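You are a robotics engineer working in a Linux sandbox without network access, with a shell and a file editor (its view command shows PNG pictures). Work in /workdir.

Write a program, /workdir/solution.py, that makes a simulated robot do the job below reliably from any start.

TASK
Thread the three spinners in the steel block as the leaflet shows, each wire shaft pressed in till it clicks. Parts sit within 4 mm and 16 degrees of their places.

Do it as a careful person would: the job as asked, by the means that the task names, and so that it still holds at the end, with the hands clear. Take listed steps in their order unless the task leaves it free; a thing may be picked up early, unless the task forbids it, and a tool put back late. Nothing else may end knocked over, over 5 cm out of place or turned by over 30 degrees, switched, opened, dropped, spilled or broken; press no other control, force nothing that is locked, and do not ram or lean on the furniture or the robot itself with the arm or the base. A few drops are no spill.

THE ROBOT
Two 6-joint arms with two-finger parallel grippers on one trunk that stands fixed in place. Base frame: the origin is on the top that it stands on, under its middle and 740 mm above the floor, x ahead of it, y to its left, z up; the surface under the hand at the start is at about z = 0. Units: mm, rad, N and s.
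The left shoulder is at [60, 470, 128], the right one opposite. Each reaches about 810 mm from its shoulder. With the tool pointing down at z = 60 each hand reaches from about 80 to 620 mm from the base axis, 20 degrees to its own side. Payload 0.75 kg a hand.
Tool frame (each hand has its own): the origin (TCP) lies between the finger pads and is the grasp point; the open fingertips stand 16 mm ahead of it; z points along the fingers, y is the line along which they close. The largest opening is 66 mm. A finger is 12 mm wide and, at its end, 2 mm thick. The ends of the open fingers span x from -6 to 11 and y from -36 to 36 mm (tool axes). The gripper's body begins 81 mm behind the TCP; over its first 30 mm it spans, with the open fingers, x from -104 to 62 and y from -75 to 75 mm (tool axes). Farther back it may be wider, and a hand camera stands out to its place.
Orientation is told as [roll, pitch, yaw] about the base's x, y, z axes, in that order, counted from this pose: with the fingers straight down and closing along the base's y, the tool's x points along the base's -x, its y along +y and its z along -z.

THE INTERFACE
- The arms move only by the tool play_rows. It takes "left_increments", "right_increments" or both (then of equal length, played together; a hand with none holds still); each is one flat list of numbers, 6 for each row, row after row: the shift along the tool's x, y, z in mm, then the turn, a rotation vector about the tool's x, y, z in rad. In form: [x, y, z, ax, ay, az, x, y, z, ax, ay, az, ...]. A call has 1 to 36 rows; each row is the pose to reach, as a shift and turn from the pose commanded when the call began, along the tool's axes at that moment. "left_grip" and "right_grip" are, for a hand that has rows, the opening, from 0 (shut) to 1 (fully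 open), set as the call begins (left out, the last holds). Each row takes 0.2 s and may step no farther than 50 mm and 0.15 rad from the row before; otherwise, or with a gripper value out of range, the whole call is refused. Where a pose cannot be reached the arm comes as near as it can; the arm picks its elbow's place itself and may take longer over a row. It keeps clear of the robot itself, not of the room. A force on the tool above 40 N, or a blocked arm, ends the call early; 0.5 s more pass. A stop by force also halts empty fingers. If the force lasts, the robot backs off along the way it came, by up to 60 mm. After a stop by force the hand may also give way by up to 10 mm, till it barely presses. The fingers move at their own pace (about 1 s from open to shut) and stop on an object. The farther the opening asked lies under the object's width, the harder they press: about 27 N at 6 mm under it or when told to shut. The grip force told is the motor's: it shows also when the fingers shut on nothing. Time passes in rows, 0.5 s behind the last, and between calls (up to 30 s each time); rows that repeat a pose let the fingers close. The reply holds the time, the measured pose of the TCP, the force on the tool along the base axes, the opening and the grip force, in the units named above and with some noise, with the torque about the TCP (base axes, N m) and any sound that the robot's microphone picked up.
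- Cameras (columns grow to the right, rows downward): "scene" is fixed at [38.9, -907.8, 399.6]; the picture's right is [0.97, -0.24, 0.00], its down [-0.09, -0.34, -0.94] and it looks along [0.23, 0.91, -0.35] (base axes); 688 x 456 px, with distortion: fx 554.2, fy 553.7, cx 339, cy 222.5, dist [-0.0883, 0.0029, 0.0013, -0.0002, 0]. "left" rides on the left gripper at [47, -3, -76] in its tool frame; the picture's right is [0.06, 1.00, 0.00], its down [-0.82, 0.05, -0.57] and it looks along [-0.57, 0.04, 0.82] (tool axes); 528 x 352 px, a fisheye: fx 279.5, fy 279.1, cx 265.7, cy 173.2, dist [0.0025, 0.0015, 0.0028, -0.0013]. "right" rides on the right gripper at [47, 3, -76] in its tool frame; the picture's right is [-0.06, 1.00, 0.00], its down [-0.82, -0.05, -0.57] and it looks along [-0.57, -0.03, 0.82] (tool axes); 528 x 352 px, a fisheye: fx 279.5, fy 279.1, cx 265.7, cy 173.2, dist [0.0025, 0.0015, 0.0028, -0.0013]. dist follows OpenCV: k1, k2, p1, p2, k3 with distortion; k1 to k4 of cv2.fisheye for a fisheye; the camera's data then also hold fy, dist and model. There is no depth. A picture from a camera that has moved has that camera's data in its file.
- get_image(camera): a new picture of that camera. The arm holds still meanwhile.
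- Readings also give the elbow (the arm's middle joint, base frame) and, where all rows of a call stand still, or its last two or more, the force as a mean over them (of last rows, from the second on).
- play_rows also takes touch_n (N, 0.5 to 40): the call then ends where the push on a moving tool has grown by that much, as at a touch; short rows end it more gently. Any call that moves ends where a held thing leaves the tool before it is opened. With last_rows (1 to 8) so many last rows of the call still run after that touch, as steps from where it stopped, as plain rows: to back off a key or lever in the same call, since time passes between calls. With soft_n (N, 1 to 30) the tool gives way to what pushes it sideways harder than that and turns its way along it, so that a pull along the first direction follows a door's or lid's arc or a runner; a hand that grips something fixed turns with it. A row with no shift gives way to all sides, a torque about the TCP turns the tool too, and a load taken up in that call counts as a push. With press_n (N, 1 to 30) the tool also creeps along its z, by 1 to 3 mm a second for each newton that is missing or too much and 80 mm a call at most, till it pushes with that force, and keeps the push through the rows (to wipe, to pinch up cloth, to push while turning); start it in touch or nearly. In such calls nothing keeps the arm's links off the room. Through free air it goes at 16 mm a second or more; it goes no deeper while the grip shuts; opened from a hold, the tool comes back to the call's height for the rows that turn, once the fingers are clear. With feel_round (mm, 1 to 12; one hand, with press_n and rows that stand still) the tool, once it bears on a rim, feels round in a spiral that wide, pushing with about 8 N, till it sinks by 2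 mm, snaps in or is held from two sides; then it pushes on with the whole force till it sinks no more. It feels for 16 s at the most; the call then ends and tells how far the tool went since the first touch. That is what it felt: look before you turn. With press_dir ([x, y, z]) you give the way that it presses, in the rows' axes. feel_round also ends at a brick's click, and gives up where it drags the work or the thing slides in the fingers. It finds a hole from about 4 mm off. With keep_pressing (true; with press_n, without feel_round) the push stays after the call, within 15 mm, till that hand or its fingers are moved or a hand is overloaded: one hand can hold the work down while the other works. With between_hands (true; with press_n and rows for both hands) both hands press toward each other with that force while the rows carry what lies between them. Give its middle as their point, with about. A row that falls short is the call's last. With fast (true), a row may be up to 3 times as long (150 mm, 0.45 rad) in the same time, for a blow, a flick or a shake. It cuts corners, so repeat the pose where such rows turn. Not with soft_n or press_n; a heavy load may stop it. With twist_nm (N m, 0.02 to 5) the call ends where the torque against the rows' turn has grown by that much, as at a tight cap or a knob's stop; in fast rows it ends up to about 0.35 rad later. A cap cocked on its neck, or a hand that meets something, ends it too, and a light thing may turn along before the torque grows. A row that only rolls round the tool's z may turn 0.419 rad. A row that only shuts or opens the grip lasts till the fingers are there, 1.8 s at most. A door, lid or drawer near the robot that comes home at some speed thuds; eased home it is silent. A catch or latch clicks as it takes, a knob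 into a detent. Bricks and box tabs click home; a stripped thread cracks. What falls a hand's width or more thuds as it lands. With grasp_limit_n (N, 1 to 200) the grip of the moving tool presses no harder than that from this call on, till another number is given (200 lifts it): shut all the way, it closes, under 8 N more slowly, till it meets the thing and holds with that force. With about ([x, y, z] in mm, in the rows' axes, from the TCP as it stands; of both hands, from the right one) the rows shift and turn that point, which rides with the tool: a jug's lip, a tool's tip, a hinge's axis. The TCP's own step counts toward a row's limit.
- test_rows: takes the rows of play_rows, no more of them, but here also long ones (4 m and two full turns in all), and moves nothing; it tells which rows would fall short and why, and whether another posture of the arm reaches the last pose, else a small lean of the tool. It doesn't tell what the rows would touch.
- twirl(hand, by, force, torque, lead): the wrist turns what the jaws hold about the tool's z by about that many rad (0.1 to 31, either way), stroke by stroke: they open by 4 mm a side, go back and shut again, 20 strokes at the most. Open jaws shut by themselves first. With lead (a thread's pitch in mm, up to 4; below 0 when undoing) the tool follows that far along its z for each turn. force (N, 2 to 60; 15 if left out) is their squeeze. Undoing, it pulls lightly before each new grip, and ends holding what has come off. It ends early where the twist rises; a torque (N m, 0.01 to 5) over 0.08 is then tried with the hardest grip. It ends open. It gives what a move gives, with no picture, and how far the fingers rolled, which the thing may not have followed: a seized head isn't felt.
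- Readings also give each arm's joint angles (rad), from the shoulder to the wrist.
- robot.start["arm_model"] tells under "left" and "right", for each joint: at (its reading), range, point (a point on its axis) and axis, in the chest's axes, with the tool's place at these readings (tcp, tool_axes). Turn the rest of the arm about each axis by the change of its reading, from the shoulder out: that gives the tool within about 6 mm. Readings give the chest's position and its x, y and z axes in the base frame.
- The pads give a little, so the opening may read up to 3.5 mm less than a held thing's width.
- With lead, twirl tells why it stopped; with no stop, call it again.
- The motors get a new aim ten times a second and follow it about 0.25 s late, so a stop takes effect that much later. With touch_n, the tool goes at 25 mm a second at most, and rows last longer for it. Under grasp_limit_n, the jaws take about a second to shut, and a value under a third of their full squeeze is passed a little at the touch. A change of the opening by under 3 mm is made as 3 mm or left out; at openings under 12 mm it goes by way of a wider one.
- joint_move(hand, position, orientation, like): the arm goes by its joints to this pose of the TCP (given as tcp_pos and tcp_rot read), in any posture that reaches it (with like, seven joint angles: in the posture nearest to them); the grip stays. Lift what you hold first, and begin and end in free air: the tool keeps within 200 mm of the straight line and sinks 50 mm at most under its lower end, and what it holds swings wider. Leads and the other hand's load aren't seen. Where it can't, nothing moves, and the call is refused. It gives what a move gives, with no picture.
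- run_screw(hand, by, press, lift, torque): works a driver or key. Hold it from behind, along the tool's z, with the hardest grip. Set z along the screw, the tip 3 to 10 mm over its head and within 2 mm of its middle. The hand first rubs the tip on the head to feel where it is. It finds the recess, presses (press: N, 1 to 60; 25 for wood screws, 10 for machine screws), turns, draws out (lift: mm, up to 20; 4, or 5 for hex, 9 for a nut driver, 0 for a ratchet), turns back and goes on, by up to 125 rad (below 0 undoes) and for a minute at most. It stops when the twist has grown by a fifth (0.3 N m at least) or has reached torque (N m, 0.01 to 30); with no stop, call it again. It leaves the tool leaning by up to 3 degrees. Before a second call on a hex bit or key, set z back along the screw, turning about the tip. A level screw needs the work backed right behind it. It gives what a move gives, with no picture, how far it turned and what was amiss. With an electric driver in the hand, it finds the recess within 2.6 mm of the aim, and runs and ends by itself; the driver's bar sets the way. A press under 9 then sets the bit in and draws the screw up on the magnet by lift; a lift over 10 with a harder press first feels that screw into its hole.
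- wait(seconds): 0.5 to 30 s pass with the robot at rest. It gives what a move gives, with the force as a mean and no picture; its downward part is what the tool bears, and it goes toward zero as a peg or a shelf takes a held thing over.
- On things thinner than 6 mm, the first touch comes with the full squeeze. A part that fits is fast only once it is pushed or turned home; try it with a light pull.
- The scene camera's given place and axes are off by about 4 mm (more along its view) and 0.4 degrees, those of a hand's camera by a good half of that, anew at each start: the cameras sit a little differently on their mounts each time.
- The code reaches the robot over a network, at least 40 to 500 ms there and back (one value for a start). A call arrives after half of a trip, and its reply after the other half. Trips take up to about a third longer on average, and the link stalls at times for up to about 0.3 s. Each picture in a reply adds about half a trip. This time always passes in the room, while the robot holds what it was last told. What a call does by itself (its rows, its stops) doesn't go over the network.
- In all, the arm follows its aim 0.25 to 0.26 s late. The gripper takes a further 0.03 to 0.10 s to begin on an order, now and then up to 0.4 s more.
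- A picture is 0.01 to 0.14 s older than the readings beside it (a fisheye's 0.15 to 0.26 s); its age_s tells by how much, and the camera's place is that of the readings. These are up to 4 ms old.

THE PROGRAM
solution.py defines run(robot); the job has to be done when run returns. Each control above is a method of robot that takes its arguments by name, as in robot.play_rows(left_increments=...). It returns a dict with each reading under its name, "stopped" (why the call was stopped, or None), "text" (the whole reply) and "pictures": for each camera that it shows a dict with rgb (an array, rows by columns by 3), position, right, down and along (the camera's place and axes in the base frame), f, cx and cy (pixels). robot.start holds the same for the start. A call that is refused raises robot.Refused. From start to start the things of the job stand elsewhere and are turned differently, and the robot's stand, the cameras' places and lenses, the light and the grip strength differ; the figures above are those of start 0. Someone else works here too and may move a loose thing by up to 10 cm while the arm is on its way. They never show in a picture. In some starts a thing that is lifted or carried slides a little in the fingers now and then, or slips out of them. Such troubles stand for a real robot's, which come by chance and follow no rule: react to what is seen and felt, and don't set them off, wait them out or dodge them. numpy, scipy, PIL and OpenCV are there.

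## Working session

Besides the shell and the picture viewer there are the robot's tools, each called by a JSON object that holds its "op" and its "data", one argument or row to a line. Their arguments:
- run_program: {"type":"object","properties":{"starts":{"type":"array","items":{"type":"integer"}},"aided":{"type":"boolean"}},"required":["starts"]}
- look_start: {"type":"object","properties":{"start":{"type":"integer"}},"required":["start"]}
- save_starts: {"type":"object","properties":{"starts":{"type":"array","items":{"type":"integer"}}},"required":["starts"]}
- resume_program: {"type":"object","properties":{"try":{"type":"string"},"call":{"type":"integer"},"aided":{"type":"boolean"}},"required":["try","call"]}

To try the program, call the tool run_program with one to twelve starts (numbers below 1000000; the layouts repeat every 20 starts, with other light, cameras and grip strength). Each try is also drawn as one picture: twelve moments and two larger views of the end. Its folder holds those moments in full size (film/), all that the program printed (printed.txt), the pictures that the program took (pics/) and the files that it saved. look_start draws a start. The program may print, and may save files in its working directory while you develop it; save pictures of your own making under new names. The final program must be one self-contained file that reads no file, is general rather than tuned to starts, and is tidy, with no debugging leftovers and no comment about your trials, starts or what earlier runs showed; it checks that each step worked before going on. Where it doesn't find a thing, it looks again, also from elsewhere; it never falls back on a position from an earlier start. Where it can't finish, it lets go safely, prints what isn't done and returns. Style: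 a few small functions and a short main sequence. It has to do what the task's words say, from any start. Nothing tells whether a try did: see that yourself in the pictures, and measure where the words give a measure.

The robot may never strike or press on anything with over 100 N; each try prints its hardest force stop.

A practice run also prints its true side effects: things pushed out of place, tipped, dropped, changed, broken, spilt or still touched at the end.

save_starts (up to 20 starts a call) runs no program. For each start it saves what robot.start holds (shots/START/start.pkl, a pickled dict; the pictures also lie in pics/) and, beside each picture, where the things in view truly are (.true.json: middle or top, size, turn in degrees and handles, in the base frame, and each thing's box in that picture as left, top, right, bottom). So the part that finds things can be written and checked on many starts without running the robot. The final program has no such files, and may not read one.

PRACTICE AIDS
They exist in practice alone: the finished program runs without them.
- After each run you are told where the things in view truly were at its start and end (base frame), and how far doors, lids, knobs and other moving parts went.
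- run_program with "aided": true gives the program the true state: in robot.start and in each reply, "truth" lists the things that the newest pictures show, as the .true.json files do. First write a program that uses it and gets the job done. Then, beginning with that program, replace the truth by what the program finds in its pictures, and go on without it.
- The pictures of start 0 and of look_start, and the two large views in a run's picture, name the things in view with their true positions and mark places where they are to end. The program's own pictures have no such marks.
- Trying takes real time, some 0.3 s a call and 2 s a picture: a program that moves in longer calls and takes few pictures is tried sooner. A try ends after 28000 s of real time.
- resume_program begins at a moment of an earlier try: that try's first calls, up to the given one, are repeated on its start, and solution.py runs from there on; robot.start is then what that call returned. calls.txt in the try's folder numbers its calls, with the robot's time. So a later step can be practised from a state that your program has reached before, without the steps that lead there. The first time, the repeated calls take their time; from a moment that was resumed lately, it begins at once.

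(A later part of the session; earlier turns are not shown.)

```bash
cd /workdir; export OPENBLAS_NUM_THREADS=1; ./build.sh dev/m9.py; cat src/10_kin.py src/20_cam.py src/30_hand.py
```

```text
2312 solution.py
"""Threads three inline spinners. Units: mm, rad; the base frame unless told otherwise."""
import copy
from contextlib import suppress

import cv2
import numpy as np
from scipy import ndimage, sparse
from scipy.linalg import block_diag
from scipy.optimize import least_squares
from scipy.spatial import ConvexHull
from scipy.spatial.distance import cdist
from scipy.spatial.transform import Rotation

UP = np.array([0.0, 0.0, 1.0])
TOOL_DOWN = np.diag([-1.0, 1.0, -1.0])


# ---------------------------------------------------------------- geometry and kinematics

def unit(v):
    v = np.asarray(v, float)
    return v / (np.linalg.norm(v, axis=-1, keepdims=True) + 1e-12)


def turn(rotvec):
    return Rotation.from_rotvec(rotvec).as_matrix()


def rotvec(R):
    return Rotation.from_matrix(R).as_rotvec()


def about(axis, angle):
    """Rotations about the x (0), y (1) or z (2) axis, for any array of angles."""
    angle = np.asarray(angle, float)
    R = np.zeros(angle.shape + (3, 3))
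    i, j = (axis + 1) % 3, (axis + 2) % 3
    R[..., axis, axis] = 1
    R[..., i, i] = R[..., j, j] = np.cos(angle)
    R[..., j, i] = np.sin(angle)
    R[..., i, j] = -np.sin(angle)
    return R


def flip(R):
    return np.swapaxes(R, -1, -2)


def apply(R, v):
    return np.einsum('...ij,...j->...i', R, v)


def wrap(angle):
    return (angle + np.pi) % (2 * np.pi) - np.pi


def short_of(value, wanted, scale):
    """A cost for falling short of what is wanted."""
    return (np.maximum(wanted - value, 0) / scale) ** 2


def grid(*values):
    """All combinations of these values, a row each."""
    return np.stack(np.meshgrid(*values, indexing='ij'), -1).reshape(-1, len(values)).astype(float)


def tool_axes(heading, lean=0.0):
    """The tool with its camera facing that heading, the fingers leaning forward from straight down."""
    return about(2, heading) @ about(1, -np.asarray(lean)) @ TOOL_DOWN


JOINT_LOW = np.array([-3.054, -1.815, 0.25, -3.054, 0.18, -3.054])
JOINT_HIGH = np.array([3.054, 1.221, 3.106, 3.054, 2.199, 3.054])
UPPER_ARM, FOREARM, WRIST = np.array([60.0, 0.0, 300.0]), 300.0, 199.8


class Arm:
    """The kinematics of the right (side 1) or left (side -1) arm."""

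    def __init__(self, side):
        self.side, self.shoulder, self.axes = side, np.array([60.0, -470.0 * side, 128.0]), np.eye(3)
        self.offsets = np.zeros(6)

    def forward(self, q):
        """TCP, tool axes, elbow and wrist for joint angles q."""
        upper = self.axes @ about(2, self.side * q[..., 0]) @ about(1, q[..., 1])
        fore = upper @ about(1, q[..., 2])
        R = fore @ about(2, self.side * q[..., 3]) @ about(1, q[..., 4]) @ about(2, self.side * q[..., 5])
        elbow = self.shoulder + upper @ UPPER_ARM
        wrist = elbow + FOREARM * fore[..., 2]
        return wrist + WRIST * R[..., 2], R, elbow, wrist

    def inverse(self, p, R):
        """Joint angles for a tool pose, with the wrist bent the way it is at the start; NaN out of reach."""
        w = (p - WRIST * R[..., 2] - self.shoulder) @ self.axes
        out, dist, upper = np.hypot(w[..., 0], w[..., 1]), np.linalg.norm(w, axis=-1), np.linalg.norm(UPPER_ARM)
        cosine = (dist ** 2 + upper ** 2 - FOREARM ** 2) / (2 * dist * upper)
        waist = np.arctan2(w[..., 1], w[..., 0])
        rise = np.arctan2(out, w[..., 2]) - np.arccos(np.where(abs(cosine) < 1, cosine, np.nan))
        lift = rise - np.arctan2(UPPER_ARM[0], UPPER_ARM[2])
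        fore = np.arctan2(out - upper * np.sin(rise), w[..., 2] - upper * np.cos(rise))
        M = flip(self.axes @ about(2, waist) @ about(1, fore)) @ R
        return np.stack([self.side * waist, lift, fore - lift, self.side * np.arctan2(M[..., 1, 2], M[..., 0, 2]),
                         np.arccos(np.clip(M[..., 2, 2], -1, 1)), self.side * np.arctan2(M[..., 2, 1], -M[..., 2, 0])], -1)

    def jacobian(self, q):
        """The TCP's shift and the tool's turn for each joint's turn."""
        p, R = self.forward(q + 1e-6 * np.vstack([np.zeros(6), np.eye(6)]))[:2]
        return np.hstack([p[1:] - p[0], rotvec(R[1:] @ R[0].T)]).T / 1e-6

    def to_ends(self, q):
        """How far the joints are from the nearest end of a range, be it truly or as they are read."""
        return np.minimum(q - JOINT_LOW - np.maximum(self.offsets, 0), JOINT_HIGH + np.minimum(self.offsets, 0) - q).min(-1)

    def allows(self, q, margin=0.1):
        """Inside the joints' ranges, off the dead points, and the upper arm not leaning back to the wall on the left."""
        back = -UPPER_ARM[2] * np.sin(q[..., 1])
        sideways = (back + 25) * np.sin(q[..., 0]) + 45 * np.cos(q[..., 0])
        return (self.to_ends(q) > margin) & (back < 200) & ((self.side > 0) | (sideways < 114 - 60 * margin))

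    def strain(self, q):
        """Zero in postures that move precisely; it grows near full stretch, a straight wrist and the joints' ends."""
        return short_of(q[..., 2], 1.0, 0.28) + short_of(q[..., 4], 0.5, 0.25) + short_of(self.to_ends(q), 0.3, 0.2)


# ---------------------------------------------------------------- hand cameras

def camera_axes(picture):
    u, _, v = np.linalg.svd(np.array([picture['right'], picture['down'], picture['along']]).T)
    return u @ v


class Lens:
    """A fisheye lens: points in the camera's axes to pixels and back."""

    def __init__(self, picture):
        self.focal = np.array([picture['f'], picture['fy']])
        self.centre = np.array([picture['cx'], picture['cy']])
        self.dist = np.r_[np.array(picture['dist'])[::-1], 1.0]

    def pixels(self, points):
        off = np.hypot(points[..., 0], points[..., 1]) + 1e-12
        angle = np.arctan2(off, points[..., 2])
        return points[..., :2] * (angle * np.polyval(self.dist, angle ** 2) / off)[..., None] * self.focal + self.centre

    def rays(self, pixels):
        m = (np.asarray(pixels, float) - self.centre) / self.focal
        bent = np.linalg.norm(m, axis=-1) + 1e-12
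        angle = bent
        for _ in range(4):
            angle = bent / np.polyval(self.dist, angle ** 2)
        return np.concatenate([m * (np.sin(angle) / bent)[..., None], np.cos(angle)[..., None]], -1)


def true_camera(hand, p, R, q, errors):
    """The true pose of a camera that is read at (p, R); errors are six joint offsets, then the mount's shift and turn."""
    p0, R0 = hand.as_read.forward(q)[:2]
    p1, R1 = hand.arm.forward(q + errors[:6])[:2]
    change = R1 @ R0.T
    return p1 + change @ (p - p0 + R @ errors[6:9]), change @ R @ turn(errors[9:])


class View:
    """A picture of a hand's camera, with the true pose of the camera and of the tool."""

    shade = 1.0

    def __init__(self, hand, picture):
        self.hand, self.lens, self.rgb = hand, hand.lens, picture['rgb']
        self.read = (np.array(picture['position'], float), camera_axes(picture), hand.q.copy())
        self.opening, self.even, self.clear = hand.opening, None, None
        self.locate()

    def locate(self):
        self.p, self.R = true_camera(self.hand, *self.read, self.hand.errors)
        shift, axes = self.hand.mount()
        self.tool_R = self.R @ axes.T
        self.tool_p = self.p - self.tool_R @ shift

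    def pixels(self, points):
        return self.lens.pixels((np.asarray(points, float) - self.p) @ self.R)

    def rays(self, pixels):
        return self.lens.rays(pixels) @ self.R.T

    def to_fingers(self, rays, margin=1.0):
        """How far these rays go till they meet the hand's own fingers."""
        origin = (self.p - self.tool_p) @ self.tool_R
        return np.min([f.hit(origin, rays @ self.tool_R, self.opening, margin) for f in FINGERS], 0)

    def balanced(self):
        """The picture with the table's grey at 125."""
        if self.even is None:
            self.even = np.clip(self.rgb * (125 / self.hand.grey), 0, 255).round().astype(np.uint8)
        return self.even

    def uncovered(self):
        """One in the pixels that the fingers don't cover."""
        if self.clear is None:
            rows, columns = self.rgb.shape[:2]
            coarse = np.isinf(self.to_fingers(self.rays(np.mgrid[0.5:columns:2, 0.5:rows:2].T), 0.2))
            self.clear = np.kron(coarse, np.ones((2, 2), np.uint8))
        return self.clear

    def in_hand(self):
        """The same picture, told in the tool's frame, for a thing in the shade of the fingers."""
        view = copy.copy(self)
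        view.even, view.clear, view.shade = self.balanced(), self.uncovered(), 2.6
        (view.p, view.R), view.tool_p, view.tool_R = self.hand.mount(), np.zeros(3), np.eye(3)
        return view

    def without(self, things, margin=0):
        """The same picture, with these things counted as cover."""
        view = copy.copy(self)
        view.even, view.clear = self.balanced(), self.uncovered().copy()
        for thing, piece in ((thing, piece) for thing in things for piece in thing.shape.pieces if piece.hull):
            corners = thing.at(piece.points)
            if (unit(corners - self.p) @ self.R[:, 2]).min() > 0.2:
                cv2.fillConvexPoly(view.clear, cv2.convexHull(self.pixels(corners).round().astype(np.int32)), 0)
        view.clear = cv2.erode(view.clear, np.ones((2 * margin + 1,) * 2, np.uint8))
        return view

    def without_held(self):
        return self.without([self.hand.held.from_frame(self.tool_p, self.tool_R)], 2)

    def on_level(self, pixels, height):
        rays = self.rays(pixels)
        return self.p + rays * ((height - self.p[2]) / np.minimum(rays[..., 2], -1e-3))[..., None]


def crossing(origins, rays):
    """The point nearest to all rays."""
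    across = np.eye(3) - rays[:, :, None] * rays[:, None, :]
    return np.linalg.solve(across.sum(0) + 1e-9 * np.eye(3), apply(across, origins).sum(0))


# ---------------------------------------------------------------- one arm with its gripper and camera

FULL_OPENING = 66.0
# How far the command leads each joint when it turns down (first row) and up: at the start, and the bounds of what is learnt.
LAG = np.array([[-3.0, -38.0, -13.0, -4.0, -5.0, -4.0], [3.0, -4.0, 3.0, 4.0, 4.0, 4.0]]) * 1e-3
LAG_LEEWAY = np.array([6.0, 22.0, 18.0, 11.0, 11.0, 9.0]) * 1e-3
JOINT_STIFFNESS = np.array([60.0, 200, 400, 20, 135, 10]) * 1e3


class Stopped(Exception):
    """A move ended early or went astray."""


class OutOfReach(Stopped):
    """The arm cannot go, or could not go, all the way."""


class Hand:
    """Works in true joint angles (reading plus offset) and commands ahead of the joints' friction."""

    def __init__(self, robot, name):
        self.robot, self.name, self.side = robot, name, 1 if name == 'right' else -1
        self.arm, self.as_read, self.lens = Arm(self.side), Arm(self.side), Lens(robot.start['pictures'][name])
        self.errors, self.mounts, self.grey = np.zeros(12), [], None
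        self.held, self.clicked, self.lag = None, False, LAG
        self.read(robot.start)
        self.aim = self.q.copy()

    def read(self, reply):
        """Takes in a reply; the joint readings are sharpened by the finer readings of the tool."""
        self.reply, self.opening = reply, reply[self.name + '_opening']
        self.force = np.array(reply[self.name + '_force'], float)
        self.clicked |= any(line.startswith('heard') and ('snap' in line or 'click' in line)
                            for line in reply.get('text', '').splitlines())
        q = np.delete(reply[self.name + '_joint angles'], 2)
        self.read_p = np.array(reply[self.name + '_tcp_pos'], float)
        self.read_R = Rotation.from_euler('xyz', reply[self.name + '_tcp_rot']).as_matrix() @ TOOL_DOWN
        p, R = self.as_read.forward(q)[:2]
        weight = np.array([8.0] * 3 + [1000.0] * 3)
        J = self.as_read.jacobian(q) * weight[:, None]
        gap = np.r_[self.read_p - p, rotvec(self.read_R @ R.T)] * weight
        self.q = q + np.linalg.solve(J.T @ J + 1e6 * np.eye(6), J.T @ gap)

    @property
    def joints(self):
        return self.q + self.errors[:6]

    @property
    def pose(self):
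        return self.arm.forward(self.joints)[:2]

    def mount(self):
        """The camera's true place and axes in the tool's frame."""
        mean = np.median(self.mounts, 0)
        axes = turn(mean[3:])
        return mean[:3] + axes @ self.errors[6:9], axes @ turn(self.errors[9:])

    def look(self):
        picture = self.robot.get_image(camera=self.name)['pictures'][self.name]
        self.mounts.append(np.r_[(picture['position'] - self.read_p) @ self.read_R,
                                 rotvec(self.read_R.T @ camera_axes(picture))])
        return View(self, picture)

    def call(self, control, **arguments):
        try:
            self.read(control(**arguments))
        except self.robot.Refused as why:
            raise Stopped(f'refused: {why}') from why

    def sync(self):
        """Makes the commanded pose known again. The hand has to be in free air."""
        aim = np.clip(self.q + self.lag.mean(0), JOINT_LOW + 0.01, JOINT_HIGH - 0.01)
        p, R = self.as_read.forward(aim)[:2]
        angles = Rotation.from_matrix(R @ TOOL_DOWN).as_euler('xyz')
        self.call(self.robot.joint_move, hand=self.name, position=p.tolist(), orientation=angles.tolist(),
                  like=np.insert(aim, 2, 0).tolist())
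        self.aim = aim

    def send(self, aims, **options):
        """Plays these commanded joint angles as rows, with more rows where a step is too long."""
        aims = np.vstack([self.aim, aims])
        p, R = self.as_read.forward(aims)[:2]
        size = np.maximum(np.linalg.norm(np.diff(p, axis=0), axis=1) / 44,
                          np.linalg.norm(rotvec(R[1:] @ flip(R[:-1])), axis=1) / 0.135)
        aims = np.vstack([np.linspace(a, b, int(n) + 2)[1:] for a, b, n in zip(aims, aims[1:], size)])
        for part in np.array_split(aims, -(-len(aims) // 36)):
            self.play(part, **options)

    def play(self, aims, tries=3, **options):
        """One call of rows. A stop on force close to the goal comes from the joints' friction, and the move goes on."""
        p0, R0 = self.as_read.forward(self.aim)[:2]
        p, R = self.as_read.forward(aims)[:2]
        rows = np.hstack([(p - p0) @ R0, rotvec(R0.T @ R)])
        self.going = aims[-1]  #D
        self.call(self.robot.play_rows, **{self.name + '_increments': rows.ravel().tolist()}, **options)
        why = self.reply['stopped']
        if not why and 'out of reach' in self.reply['text']:
            self.aim = self.q + self.lag.mean(0)
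            raise OutOfReach(f'the {self.name} arm fell short')
        self.aim = self.q.copy() if why else aims[-1]
        if why:
            rest = np.linalg.norm(self.as_read.forward(aims[-1] - self.lag.mean(0))[0] - self.read_p)
            if tries == 1 or rest > 22 or 'force' not in why:
                raise Stopped(why)
            self.play(self.aim + np.array([[0.3], [0.6], [0.85], [1], [1], [1]]) * (aims[-1] - self.aim), tries - 1, **options)

    def follow(self, path, learn=True, hold=3, **options):
        """Moves through these true joint angles, a row each, and learns the friction from where it ends."""
        at, aim, way, aims = self.q, self.aim, np.zeros(6), []
        for q in np.asarray(path) - self.errors[:6]:
            moves = abs(q - at) > 8e-4
            way = np.where(moves, np.sign(q - at), way)
            at = np.where(moves, q, at)
            aim = np.where(moves, q + np.where(way > 0, self.lag[1], self.lag[0]), aim)
            aims.append(aim)
        first = np.asarray(path)[min(2, len(path) - 1)] - self.joints
        taken_up = self.q + self.lag.mean(0) + 0.4 * np.sign(first) * np.diff(self.lag, axis=0)[0]
        start = self.q
        self.send([np.where(abs(first) > 8e-4, taken_up, self.aim)] + aims + [aim] * hold, **options)
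        if learn:
            self.learn_lag(way, at - start)

    def learn_lag(self, way, travel):
        surprise = np.clip(self.aim - self.q - np.where(way > 0, self.lag[1], self.lag[0]), -0.012, 0.012)
        gain = np.where(way == 0, 0, np.where(abs(travel) > 0.008, 0.6, 0.25))
        change = gain * surprise * np.array([np.where(way < 0, 1, 0.4), np.where(way > 0, 1, 0.4)])
        self.lag = np.clip(self.lag + change, LAG - LAG_LEEWAY, LAG + LAG_LEEWAY)

    def swing(self, corners, step):
        """Goes through these postures, straight in joint space, easing in and out."""
        corners = np.vstack([self.joints, corners])
        dense = np.linspace(corners[:-1], corners[1:], 12, axis=1).reshape(-1, 6)
        p, R = self.arm.forward(dense)[:2]
        sizes = [np.linalg.norm(np.diff(p, axis=0), axis=1) / step, abs(np.diff(dense, axis=0)).max(1) / 0.14,
                 np.linalg.norm(rotvec(R[1:] @ flip(R[:-1])), axis=1) / 0.125]
        rows = np.r_[0, np.max(sizes, 0) + 1e-9].cumsum()
        share = np.r_[0.5, np.ones(int(rows[-1])), 0.5].cumsum()
        self.follow(np.array([np.interp(share / share[-1] * rows[-1], rows, q) for q in dense.T]).T)

    def line(self, p, R=None, step=12.0, **options):
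        """Takes the TCP straight to a pose, step mm a row."""
        p0, R0 = self.pose
        spin = np.zeros(3) if R is None else rotvec(R @ R0.T)
        rows = int(max(np.linalg.norm(p - p0) / step, np.linalg.norm(spin) / 0.08)) + 1
        share = np.arange(1, rows + 1)[:, None] / rows
        path = self.arm.inverse(p0 + share * (p - p0), turn(share * spin) @ R0)
        if not self.arm.allows(path, -0.02).all():
            raise OutOfReach(f'the {self.name} arm would fall short')
        self.follow(path, **options)

    def home_in(self, p, R, way, stops, within):
        """Comes up to a pose from this way, halting at each distance; again if it ends too far to the side."""
        for _ in range(4):
            for back in stops:
                self.line(p + back * way, R, step=6)
            aside = np.linalg.norm(np.cross(self.pose[0] - p, way))
            if aside < within:
                return
            stops = stops[-2:]
        if aside > within + 3.5:
            raise Stopped('something holds the hand back')

    def bear_down(self, limit):
        """Pushes straight down, ever harder, till a click or this force; the joints are loaded in step so that the hand stays put."""
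        rest, (p, R) = self.aim, self.pose
        per_newton, drift = -self.arm.jacobian(self.joints)[2] / JOINT_STIFFNESS, np.zeros(6)
        for push in range(4, 50, 3):
            aim = rest + push * per_newton + drift
            self.send([(self.aim + aim) / 2, aim, aim])
            note('   push', push, self.pose[0] - p, np.degrees(rotvec(self.pose[1] @ R.T)), 'F', self.force, 'raw %.0f' % np.linalg.norm(self.force), self.clicked)  #D
            if self.clicked or np.linalg.norm(self.force) > limit:
                break
            drift += 0.8 * np.nan_to_num(self.arm.inverse(np.r_[p[:2], self.pose[0][2]], R) - self.joints)

    def ease_off(self):
        self.send(np.linspace(self.aim, self.q + self.lag.mean(0), 4)[1:])

    def grip(self, opening, rows=1, **options):
        rest = self.q + self.lag.mean(0) + 0.5 * (self.aim - self.q - self.lag.mean(0))
        self.send([rest] * rows, **{self.name + '_grip': float(np.clip(opening / FULL_OPENING, 0, 1))}, **options)
```

```bash
cd /workdir; cat src/40_calib.py src/50_room.py
```

```text
# ---------------------------------------------------------------- self-calibration

ERROR_SPREAD = np.r_[np.radians([3.0] * 6), [3.0] * 3, np.radians([0.25] * 3)]


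def features(view):
    grey = cv2.cvtColor(view.rgb, cv2.COLOR_RGB2GRAY)
    grey = np.clip(grey * (190.0 / np.percentile(grey, 97)), 0, 255).astype(np.uint8)
    free = cv2.erode(view.uncovered(), np.ones((15, 15), np.uint8))
    points, marks = cv2.SIFT_create(900, contrastThreshold=0.02, enable_precise_upscale=True).detectAndCompute(
        grey, free)
    if marks is None:
        return np.zeros((0, 2)), np.zeros((0, 128), np.float32)
    return np.array([k.pt for k in points]), np.sqrt(marks / marks.sum(1, keepdims=True))


def matches(view_a, found_a, view_b, found_b):
    """Indices of features that look alike and agree with one motion of the camera."""
    (pixels_a, marks_a), (pixels_b, marks_b) = found_a, found_b
    if min(len(marks_a), len(marks_b)) < 15:
        return np.zeros((2, 0), int)
    gap = np.sqrt(np.maximum(2 - 2 * marks_a @ marks_b.T, 0))
    best, second = np.partition(gap, 1, axis=1)[:, :2].T
    a, b = np.arange(len(gap)), gap.argmin(1)
    rays_a, rays_b = view_a.lens.rays(pixels_a), view_b.lens.rays(pixels_b[b])
    good = (gap.argmin(0)[b] == a) & (best < 0.72 * second) & (best < 0.4) & (rays_a[:, 2] > 0.3) & (rays_b[:, 2] > 0.3)
    if good.sum() < 12:
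        return np.zeros((2, 0), int)
    flat_a, flat_b = (r[good, :2] / r[good, 2:] for r in (rays_a, rays_b))
    agree = cv2.findEssentialMat(flat_a, flat_b, np.eye(3), cv2.RANSAC, 0.999, 0.004)[1]
    if agree is None or agree.sum() < 12:
        return np.zeros((2, 0), int)
    return np.array([a[good], b[good]])[:, agree[:, 0] > 0]


def tracks(views):
    """Spots seen in three views or more: (view, spot) and pixel of each sighting, and the spots' rough places."""
    found = [features(v) for v in views]
    first = np.cumsum([0] + [len(f[0]) for f in found])
    links = np.hstack([matches(views[i], found[i], views[j], found[j]) + first[[i, j], None]
                       for i in range(len(views)) for j in range(i)])
    graph = sparse.coo_matrix((np.ones(links.shape[1]), tuple(links)), (first[-1], first[-1]))
    group = sparse.csgraph.connected_components(graph, directed=False)[1]
    seen_in = np.repeat(np.arange(len(views)), np.diff(first))
    pixels = np.vstack([f[0] for f in found])
    rays = np.vstack([v.rays(f[0]) for v, f in zip(views, found)])
    origins = np.array([v.p for v in views])[seen_in]
    sightings, spots = [], []
    for g in np.flatnonzero(np.bincount(group) >= 3):
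        members = np.flatnonzero(group == g)
        members = members[np.bincount(seen_in[members])[seen_in[members]] == 1]
        if len(members) < 3 or np.ptp(origins[members], axis=0).max() < 40:
            continue
        spot = crossing(origins[members], rays[members])
        if np.median((unit(spot - origins[members]) * rays[members]).sum(1)) > 0.99 and abs(spot[2] - 100) < 300:
            sightings += [(seen_in[m], len(spots), m) for m in members]
            spots.append(spot)
    view, spot, member = np.array(sightings, int).reshape(-1, 3).T
    return view, spot, pixels[member], np.array(spots)


def camera_poses(views, hands, errors):
    poses = [true_camera(v.hand, *v.read, errors[hands.index(v.hand)]) for v in views]
    return np.array([p for p, _ in poses]), np.array([R for _, R in poses])


def calibrate(hands, views):
    """Bundle adjustment of both arms' joint offsets and camera mounts. Gives the spots and the misfit in pixels."""
    view, spot, pixels, spots = tracks(views)
    errors, spread = np.array([h.errors for h in hands]), np.tile(ERROR_SPREAD, len(hands))
    lens = views[0].lens
    for step in range(16):
        p, R = camera_poses(views, hands, errors)
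        moved = [camera_poses(views, hands, errors + 1e-5 * d.reshape(errors.shape)) for d in np.eye(errors.size)]
        by_error = np.stack([np.hstack([p1 - p, rotvec(R1 @ flip(R))]) / 1e-5 for p1, R1 in moved], -1)
        arm = spots[spot] - p[view]
        local = apply(flip(R[view]), arm)
        misfit = pixels - lens.pixels(local)
        by_spot = np.stack([(lens.pixels(local + 1e-3 * d) - pixels + misfit) / 1e-3 for d in np.eye(3)], -1) @ flip(R[view])
        size = np.linalg.norm(misfit, axis=1)
        weight = (1 / 0.3 / np.sqrt(1 + (size / max(0.4, 20 * 0.6 ** step)) ** 2))[:, None, None]
        A = np.concatenate([-by_spot, np.cross(by_spot, arm[:, None])], -1) @ by_error[view] * weight
        B, r = by_spot * weight, misfit[..., None] * weight
        sums = sparse.csr_matrix((np.ones(len(spot)), (spot, np.arange(len(spot)))))
        BB, BA, Br = ((sums @ (flip(B) @ M).reshape(len(spot), -1)).reshape(len(spots), 3, -1) for M in (B, A, r))
        BB = np.linalg.inv(BB + 1e-4 * np.eye(3))
        normal = (flip(A) @ A).sum(0) - (flip(BA) @ BB @ BA).sum(0) + np.diag(spread ** -2)
        pull = (flip(A) @ r).sum(0) - (flip(BA) @ BB @ Br).sum(0) - (errors.ravel() / spread ** 2)[:, None]
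        change = np.linalg.solve(normal, pull)
        spots += (BB @ (Br - BA @ change))[..., 0]
        errors += change.reshape(errors.shape)
    for hand, e in zip(hands, errors):
        hand.errors, hand.arm.offsets = e, e[:6]
    for v in views:
        v.locate()
    return spots[np.bincount(spot, size < 1.0) >= 3], float(np.median(size))


def table_grey(views):
    """The table's colour in these pictures."""
    pixels, found = np.mgrid[4:528:8, 4:352:8].T.reshape(-1, 2), []
    for view in views:
        x, y = view.on_level(pixels, 0.0)[:, :2].T
        found.append(view.rgb[pixels[:, 1], pixels[:, 0]][(abs(x - 280) < 180) & (abs(y) < 480) & (view.uncovered()[pixels[:, 1], pixels[:, 0]] > 0)])
    colours = np.vstack(found) + 1.0
    warmth = colours[:, 0] / colours[:, 2]
    return np.median(colours[warmth < 1.1 * np.percentile(warmth, 30)], 0)


# ---------------------------------------------------------------- clearance of gripper and arm

def highest(normals, offsets, points):
    """How far each point lies outside the farthest of some planes."""
    heights = normals.astype(points.dtype) @ points.reshape(-1, 3).T
    heights += offsets.astype(points.dtype)[:, None]
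    return heights.max(0).reshape(points.shape[:-1])


class Solid:
    """A convex piece of the gripper in the tool's frame; jaw tells which way it travels on opening."""

    def __init__(self, corners, jaw=0):
        hull = ConvexHull(corners)
        self.faces, self.jaw = np.unique(hull.equations.round(6), axis=0), jaw
        self.outline = np.unique(np.linspace(corners[:, None], corners[None], 5).reshape(-1, 3), axis=0)
        self.outline = self.outline[(abs(self.outline @ self.faces[:, :3].T + self.faces[:, 3]) < 0.01).sum(1) >= 2]

    def gap(self, points, opening):
        offset = self.faces[:, 3] - self.faces[:, 1] * self.jaw * opening / 2
        return highest(self.faces[:, :3], offset, points)

    def hit(self, origin, rays, opening, margin):
        """How far along each ray this piece begins, grown by the margin; infinity where the ray misses."""
        height = self.faces[:, :3] @ (origin - [0, self.jaw * opening / 2, 0]) + self.faces[:, 3] - margin
        slope = rays @ self.faces[:, :3].T
        at = -height / np.where(slope == 0, 1e-9, slope)
        enter, leave = np.where(slope < 0, at, 0).max(-1), np.where(slope >= 0, at, np.inf).min(-1)
        return np.where(enter < leave, enter, np.inf)

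    def edges(self, opening):
        return self.outline + [0, self.jaw * opening / 2, 0]


FINGERS = [Solid(corners * [1, jaw, 1], jaw) for corners in (
    np.vstack([grid((-5, 9.5), (0, 3), 16), grid((-30, 30), (0, 40), -73)]),
    grid((-30, 30), (14, 42), (-42, -73))) for jaw in (1, -1)]
GRIPPER = FINGERS + [Solid(grid((-25, 25), (-79, 79), (-103, -72))), Solid(grid((20, 64), (-12, 12), (-96, -71))),
                     Solid(grid((-121, -35), (-25, 25), (-143, -95))), Solid(grid((-42, 40), (-40, 40), (-235, -100)))]
FOREARM_RADIUS, LOAD_RADIUS = 47.0, 3.0
# About how far the gripper moves for one rad of each joint.
LEVER = np.array([500.0, 500, 400, 200, 220, 130])


def rod(a, b, radius, spacing=5.0):
    """Balls (x, y, z, radius) along a line."""
    a, b = np.asarray(a, float), np.asarray(b, float)
    points = np.linspace(a, b, int(np.linalg.norm(b - a) / spacing) + 2)
    return np.c_[points, np.broadcast_to(radius, len(points))]


class Slab:
    """A box in the room: its middle, its axes and half its size."""

    def __init__(self, middle, axes, half):
        self.middle, self.axes, self.half = np.asarray(middle, float), axes, np.asarray(half, float)

    def gap(self, points):
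        normals = np.vstack([self.axes.T, -self.axes.T])
        return highest(normals, -normals @ self.middle - np.tile(self.half, 2), points)


class Stand:
    """The room round the foot of an arm into which the robot doesn't let its hand."""

    def __init__(self, arm):
        self.foot = arm.shoulder[:2]

    def gap(self, points):
        return np.linalg.norm(points[..., :2] - self.foot, axis=-1) - 110 + 0.55 * np.maximum(points[..., 2] - 80, 0)


WALL = Slab((0, 1085, 0), np.eye(3), (2000, 500, 2000))


class Room:
    """What one hand has to keep clear of: balls (x, y, z, radius), slabs, the table and the robot."""

    def __init__(self, hand, other, balls=(), slabs=()):
        p, _, elbow, wrist = other.arm.forward(other.joints)
        robot = [rod((0, 0, 0), (-150, 0, 500), 60, 40), rod(other.arm.shoulder, elbow, 70, 50),
                 rod(elbow, wrist, 60, 50), rod(wrist, p, 110, 50)]
        self.hand, self.balls, self.slabs = hand, np.vstack(robot + list(balls)), [WALL, Stand(hand.arm), *slabs]
        self.sunk = 0.0

    def to_slabs(self, points):
        points = points + self.sunk * UP
        return np.min([points[..., 2]] + [s.gap(points) for s in self.slabs], 0)

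    def to_balls(self, points, balls):
        return (cdist(points.reshape(-1, 3), balls[:, :3]) - balls[:, 3]).min(1, initial=99).reshape(points.shape[:-1])

    def gaps(self, q, opening, load=None):
        """For each posture: the least gap of the fingers with their load (points in the tool's frame), and of the rest."""
        if len(q) > 40:
            return np.hstack([self.gaps(part, opening, load) for part in np.array_split(q, len(q) // 40 + 1)])
        p, R, elbow, wrist = self.hand.arm.forward(q)
        near = self.balls[cdist((p + wrist) / 2, self.balls[:, :3]).min(0) < 220 + self.balls[:, 3]]
        local, radii = ((near[:, :3] - p[:, None]) @ R).astype(np.float32), near[:, 3].astype(np.float32)
        gaps = [np.minimum((solid.gap(local, opening) - radii).min(1, initial=99),
                           self.to_slabs(p[:, None] + solid.edges(opening) @ flip(R)).min(1)) for solid in GRIPPER]
        forearm = np.linspace(elbow, wrist, 9, axis=1)
        gaps.append(np.minimum(self.to_balls(forearm, self.balls[self.balls[:, 2] + self.balls[:, 3] > 60]),
                               self.to_slabs(forearm)).min(1) - FOREARM_RADIUS)
        front = np.minimum(gaps[0], gaps[1])
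        if load is not None:
            points = p[:, None] + load @ flip(R)
            front = np.minimum(front, np.minimum(self.to_balls(points, near), self.to_slabs(points)).min(1) - LOAD_RADIUS)
        return front, np.min(gaps[2:], 0)

    def room_at(self, q, opening, load=None, margin=0.02):
        """The least gap of anything on the arm; far below zero outside the arm's limits."""
        fine, gap = self.hand.arm.allows(q, margin), np.full(len(q), -99.0)
        if fine.any():
            front, rest = self.gaps(q[fine], opening, load)
            gap[fine] = np.minimum(front, rest - 4)
        return gap

    def route(self, goal, wanted):
        """Postures to pass on the way to a goal, with more room the farther they are from both ends; or None."""
        ends, opening, load = np.array([self.hand.joints, goal]), self.hand.opening, self.hand.held and self.hand.held.load()
        margin = min(self.hand.arm.to_ends(ends).min() - 0.02, 0.02)
        at_ends = self.room_at(ends, opening, load, margin)
        p, R = self.hand.arm.forward(ends)[:2]

        def free(q):
            away = cdist(q * LEVER, ends * LEVER)
            least = np.minimum(wanted, (at_ends - 1 + 0.08 * away).min(1))
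            return self.room_at(q, opening, load, margin) > np.where(away.min(1) < 150, least, np.maximum(least, 0))

        raised = [np.r_[waist, 0.0, 1.35, end[3:]] for waist in (*ends[:, 0], 0.8) for end in ends]
        above = np.vstack(raised + [self.hand.arm.inverse(p + rise * UP - back * R[..., 2], R)
                                    for rise in (0, 25, 60, 120, 200) for back in (0, 40) if rise or back])
        way = shortest_way(np.vstack([ends, above[free(above)]]), free)
        return grown_way(ends, free) if way is None else way

    def travel(self, goal):
        for wanted, step in ((22.0, 36.0), (12.0, 24.0), (6.0, 14.0), (2.5, 8.0)):
            way = self.route(goal, wanted)
            if way is not None:
                note('  narrow way', wanted) if wanted < 20 else 0  #D
                return self.hand.swing(way, step)
        note('  no way', self.hand.joints * 57.3, goal * 57.3, self.gaps(np.array([self.hand.joints, goal]), self.hand.opening, self.hand.held and self.hand.held.load()), self.hand.pose[0], self.hand.arm.forward(goal)[0])  #D
        raise Stopped('no free way')

    def pictures_from(self, postures):
        views = []
        for q in postures:
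            self.travel(q)
            views.append(self.hand.look())
        return views


def passable(a, b, free):
    return free(np.linspace(a, b, int(np.linalg.norm((b - a) * LEVER) / 12) + 3)[1:-1]).all()


def shortest_way(nodes, free, known=()):
    """The nodes after the first on the shortest free way to the second; links are checked only as they come up."""
    length, checked = cdist(nodes * LEVER, nodes * LEVER) + 30, set(known)
    while True:
        before = sparse.csgraph.dijkstra(length, indices=1, return_predecessors=True)[1]
        if before[0] < 0:
            return None
        way = [0]
        while way[-1] != 1:
            way.append(before[way[-1]])
        for a, b in zip(way, way[1:]):
            if (a, b) not in checked and not passable(nodes[a], nodes[b], free):
                length[a, b] = length[b, a] = 0
                break
            checked.add((a, b))
        else:
            return nodes[way[1:]]


def grown_way(ends, free, rounds=120):
    """A way between two postures, found by growing a tree of free steps from each till they meet; or None."""
    rng, trees = np.random.default_rng(0), [[[end]] for end in ends]
    for k in range(rounds):
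        tips = [np.array([branch[-1] for branch in tree]) for tree in trees]
        own, other = tips[k % 2], tips[1 - k % 2]
        aims = rng.choice(np.vstack(tips), 10) + rng.normal(size=(10, 6)) * rng.uniform(40, 300) / LEVER
        nearest = cdist(aims * LEVER, own * LEVER).argmin(1)
        steps = own[nearest] + unit((aims - own[nearest]) * LEVER) / LEVER * np.arange(12, 121, 12)[:, None, None]
        counts = free(steps.reshape(-1, 6)).reshape(-1, 10).cumprod(0).sum(0)
        grown = [trees[k % 2][nearest[j]] + [steps[counts[j] - 1, j]] for j in np.flatnonzero(counts)]
        trees[k % 2] += grown
        for branch in grown[:3]:
            met = trees[1 - k % 2][np.linalg.norm((other - branch[-1]) * LEVER, axis=1).argmin()]
            if passable(branch[-1], met[-1], free):
                inner = (branch + met[::-1])[::-1 if k % 2 else 1][1:-1]
                order = [0, *range(2, len(inner) + 2), 1]
                return shortest_way(np.vstack([ends, inner]), free, zip(order, order[1:]))
    return None
```

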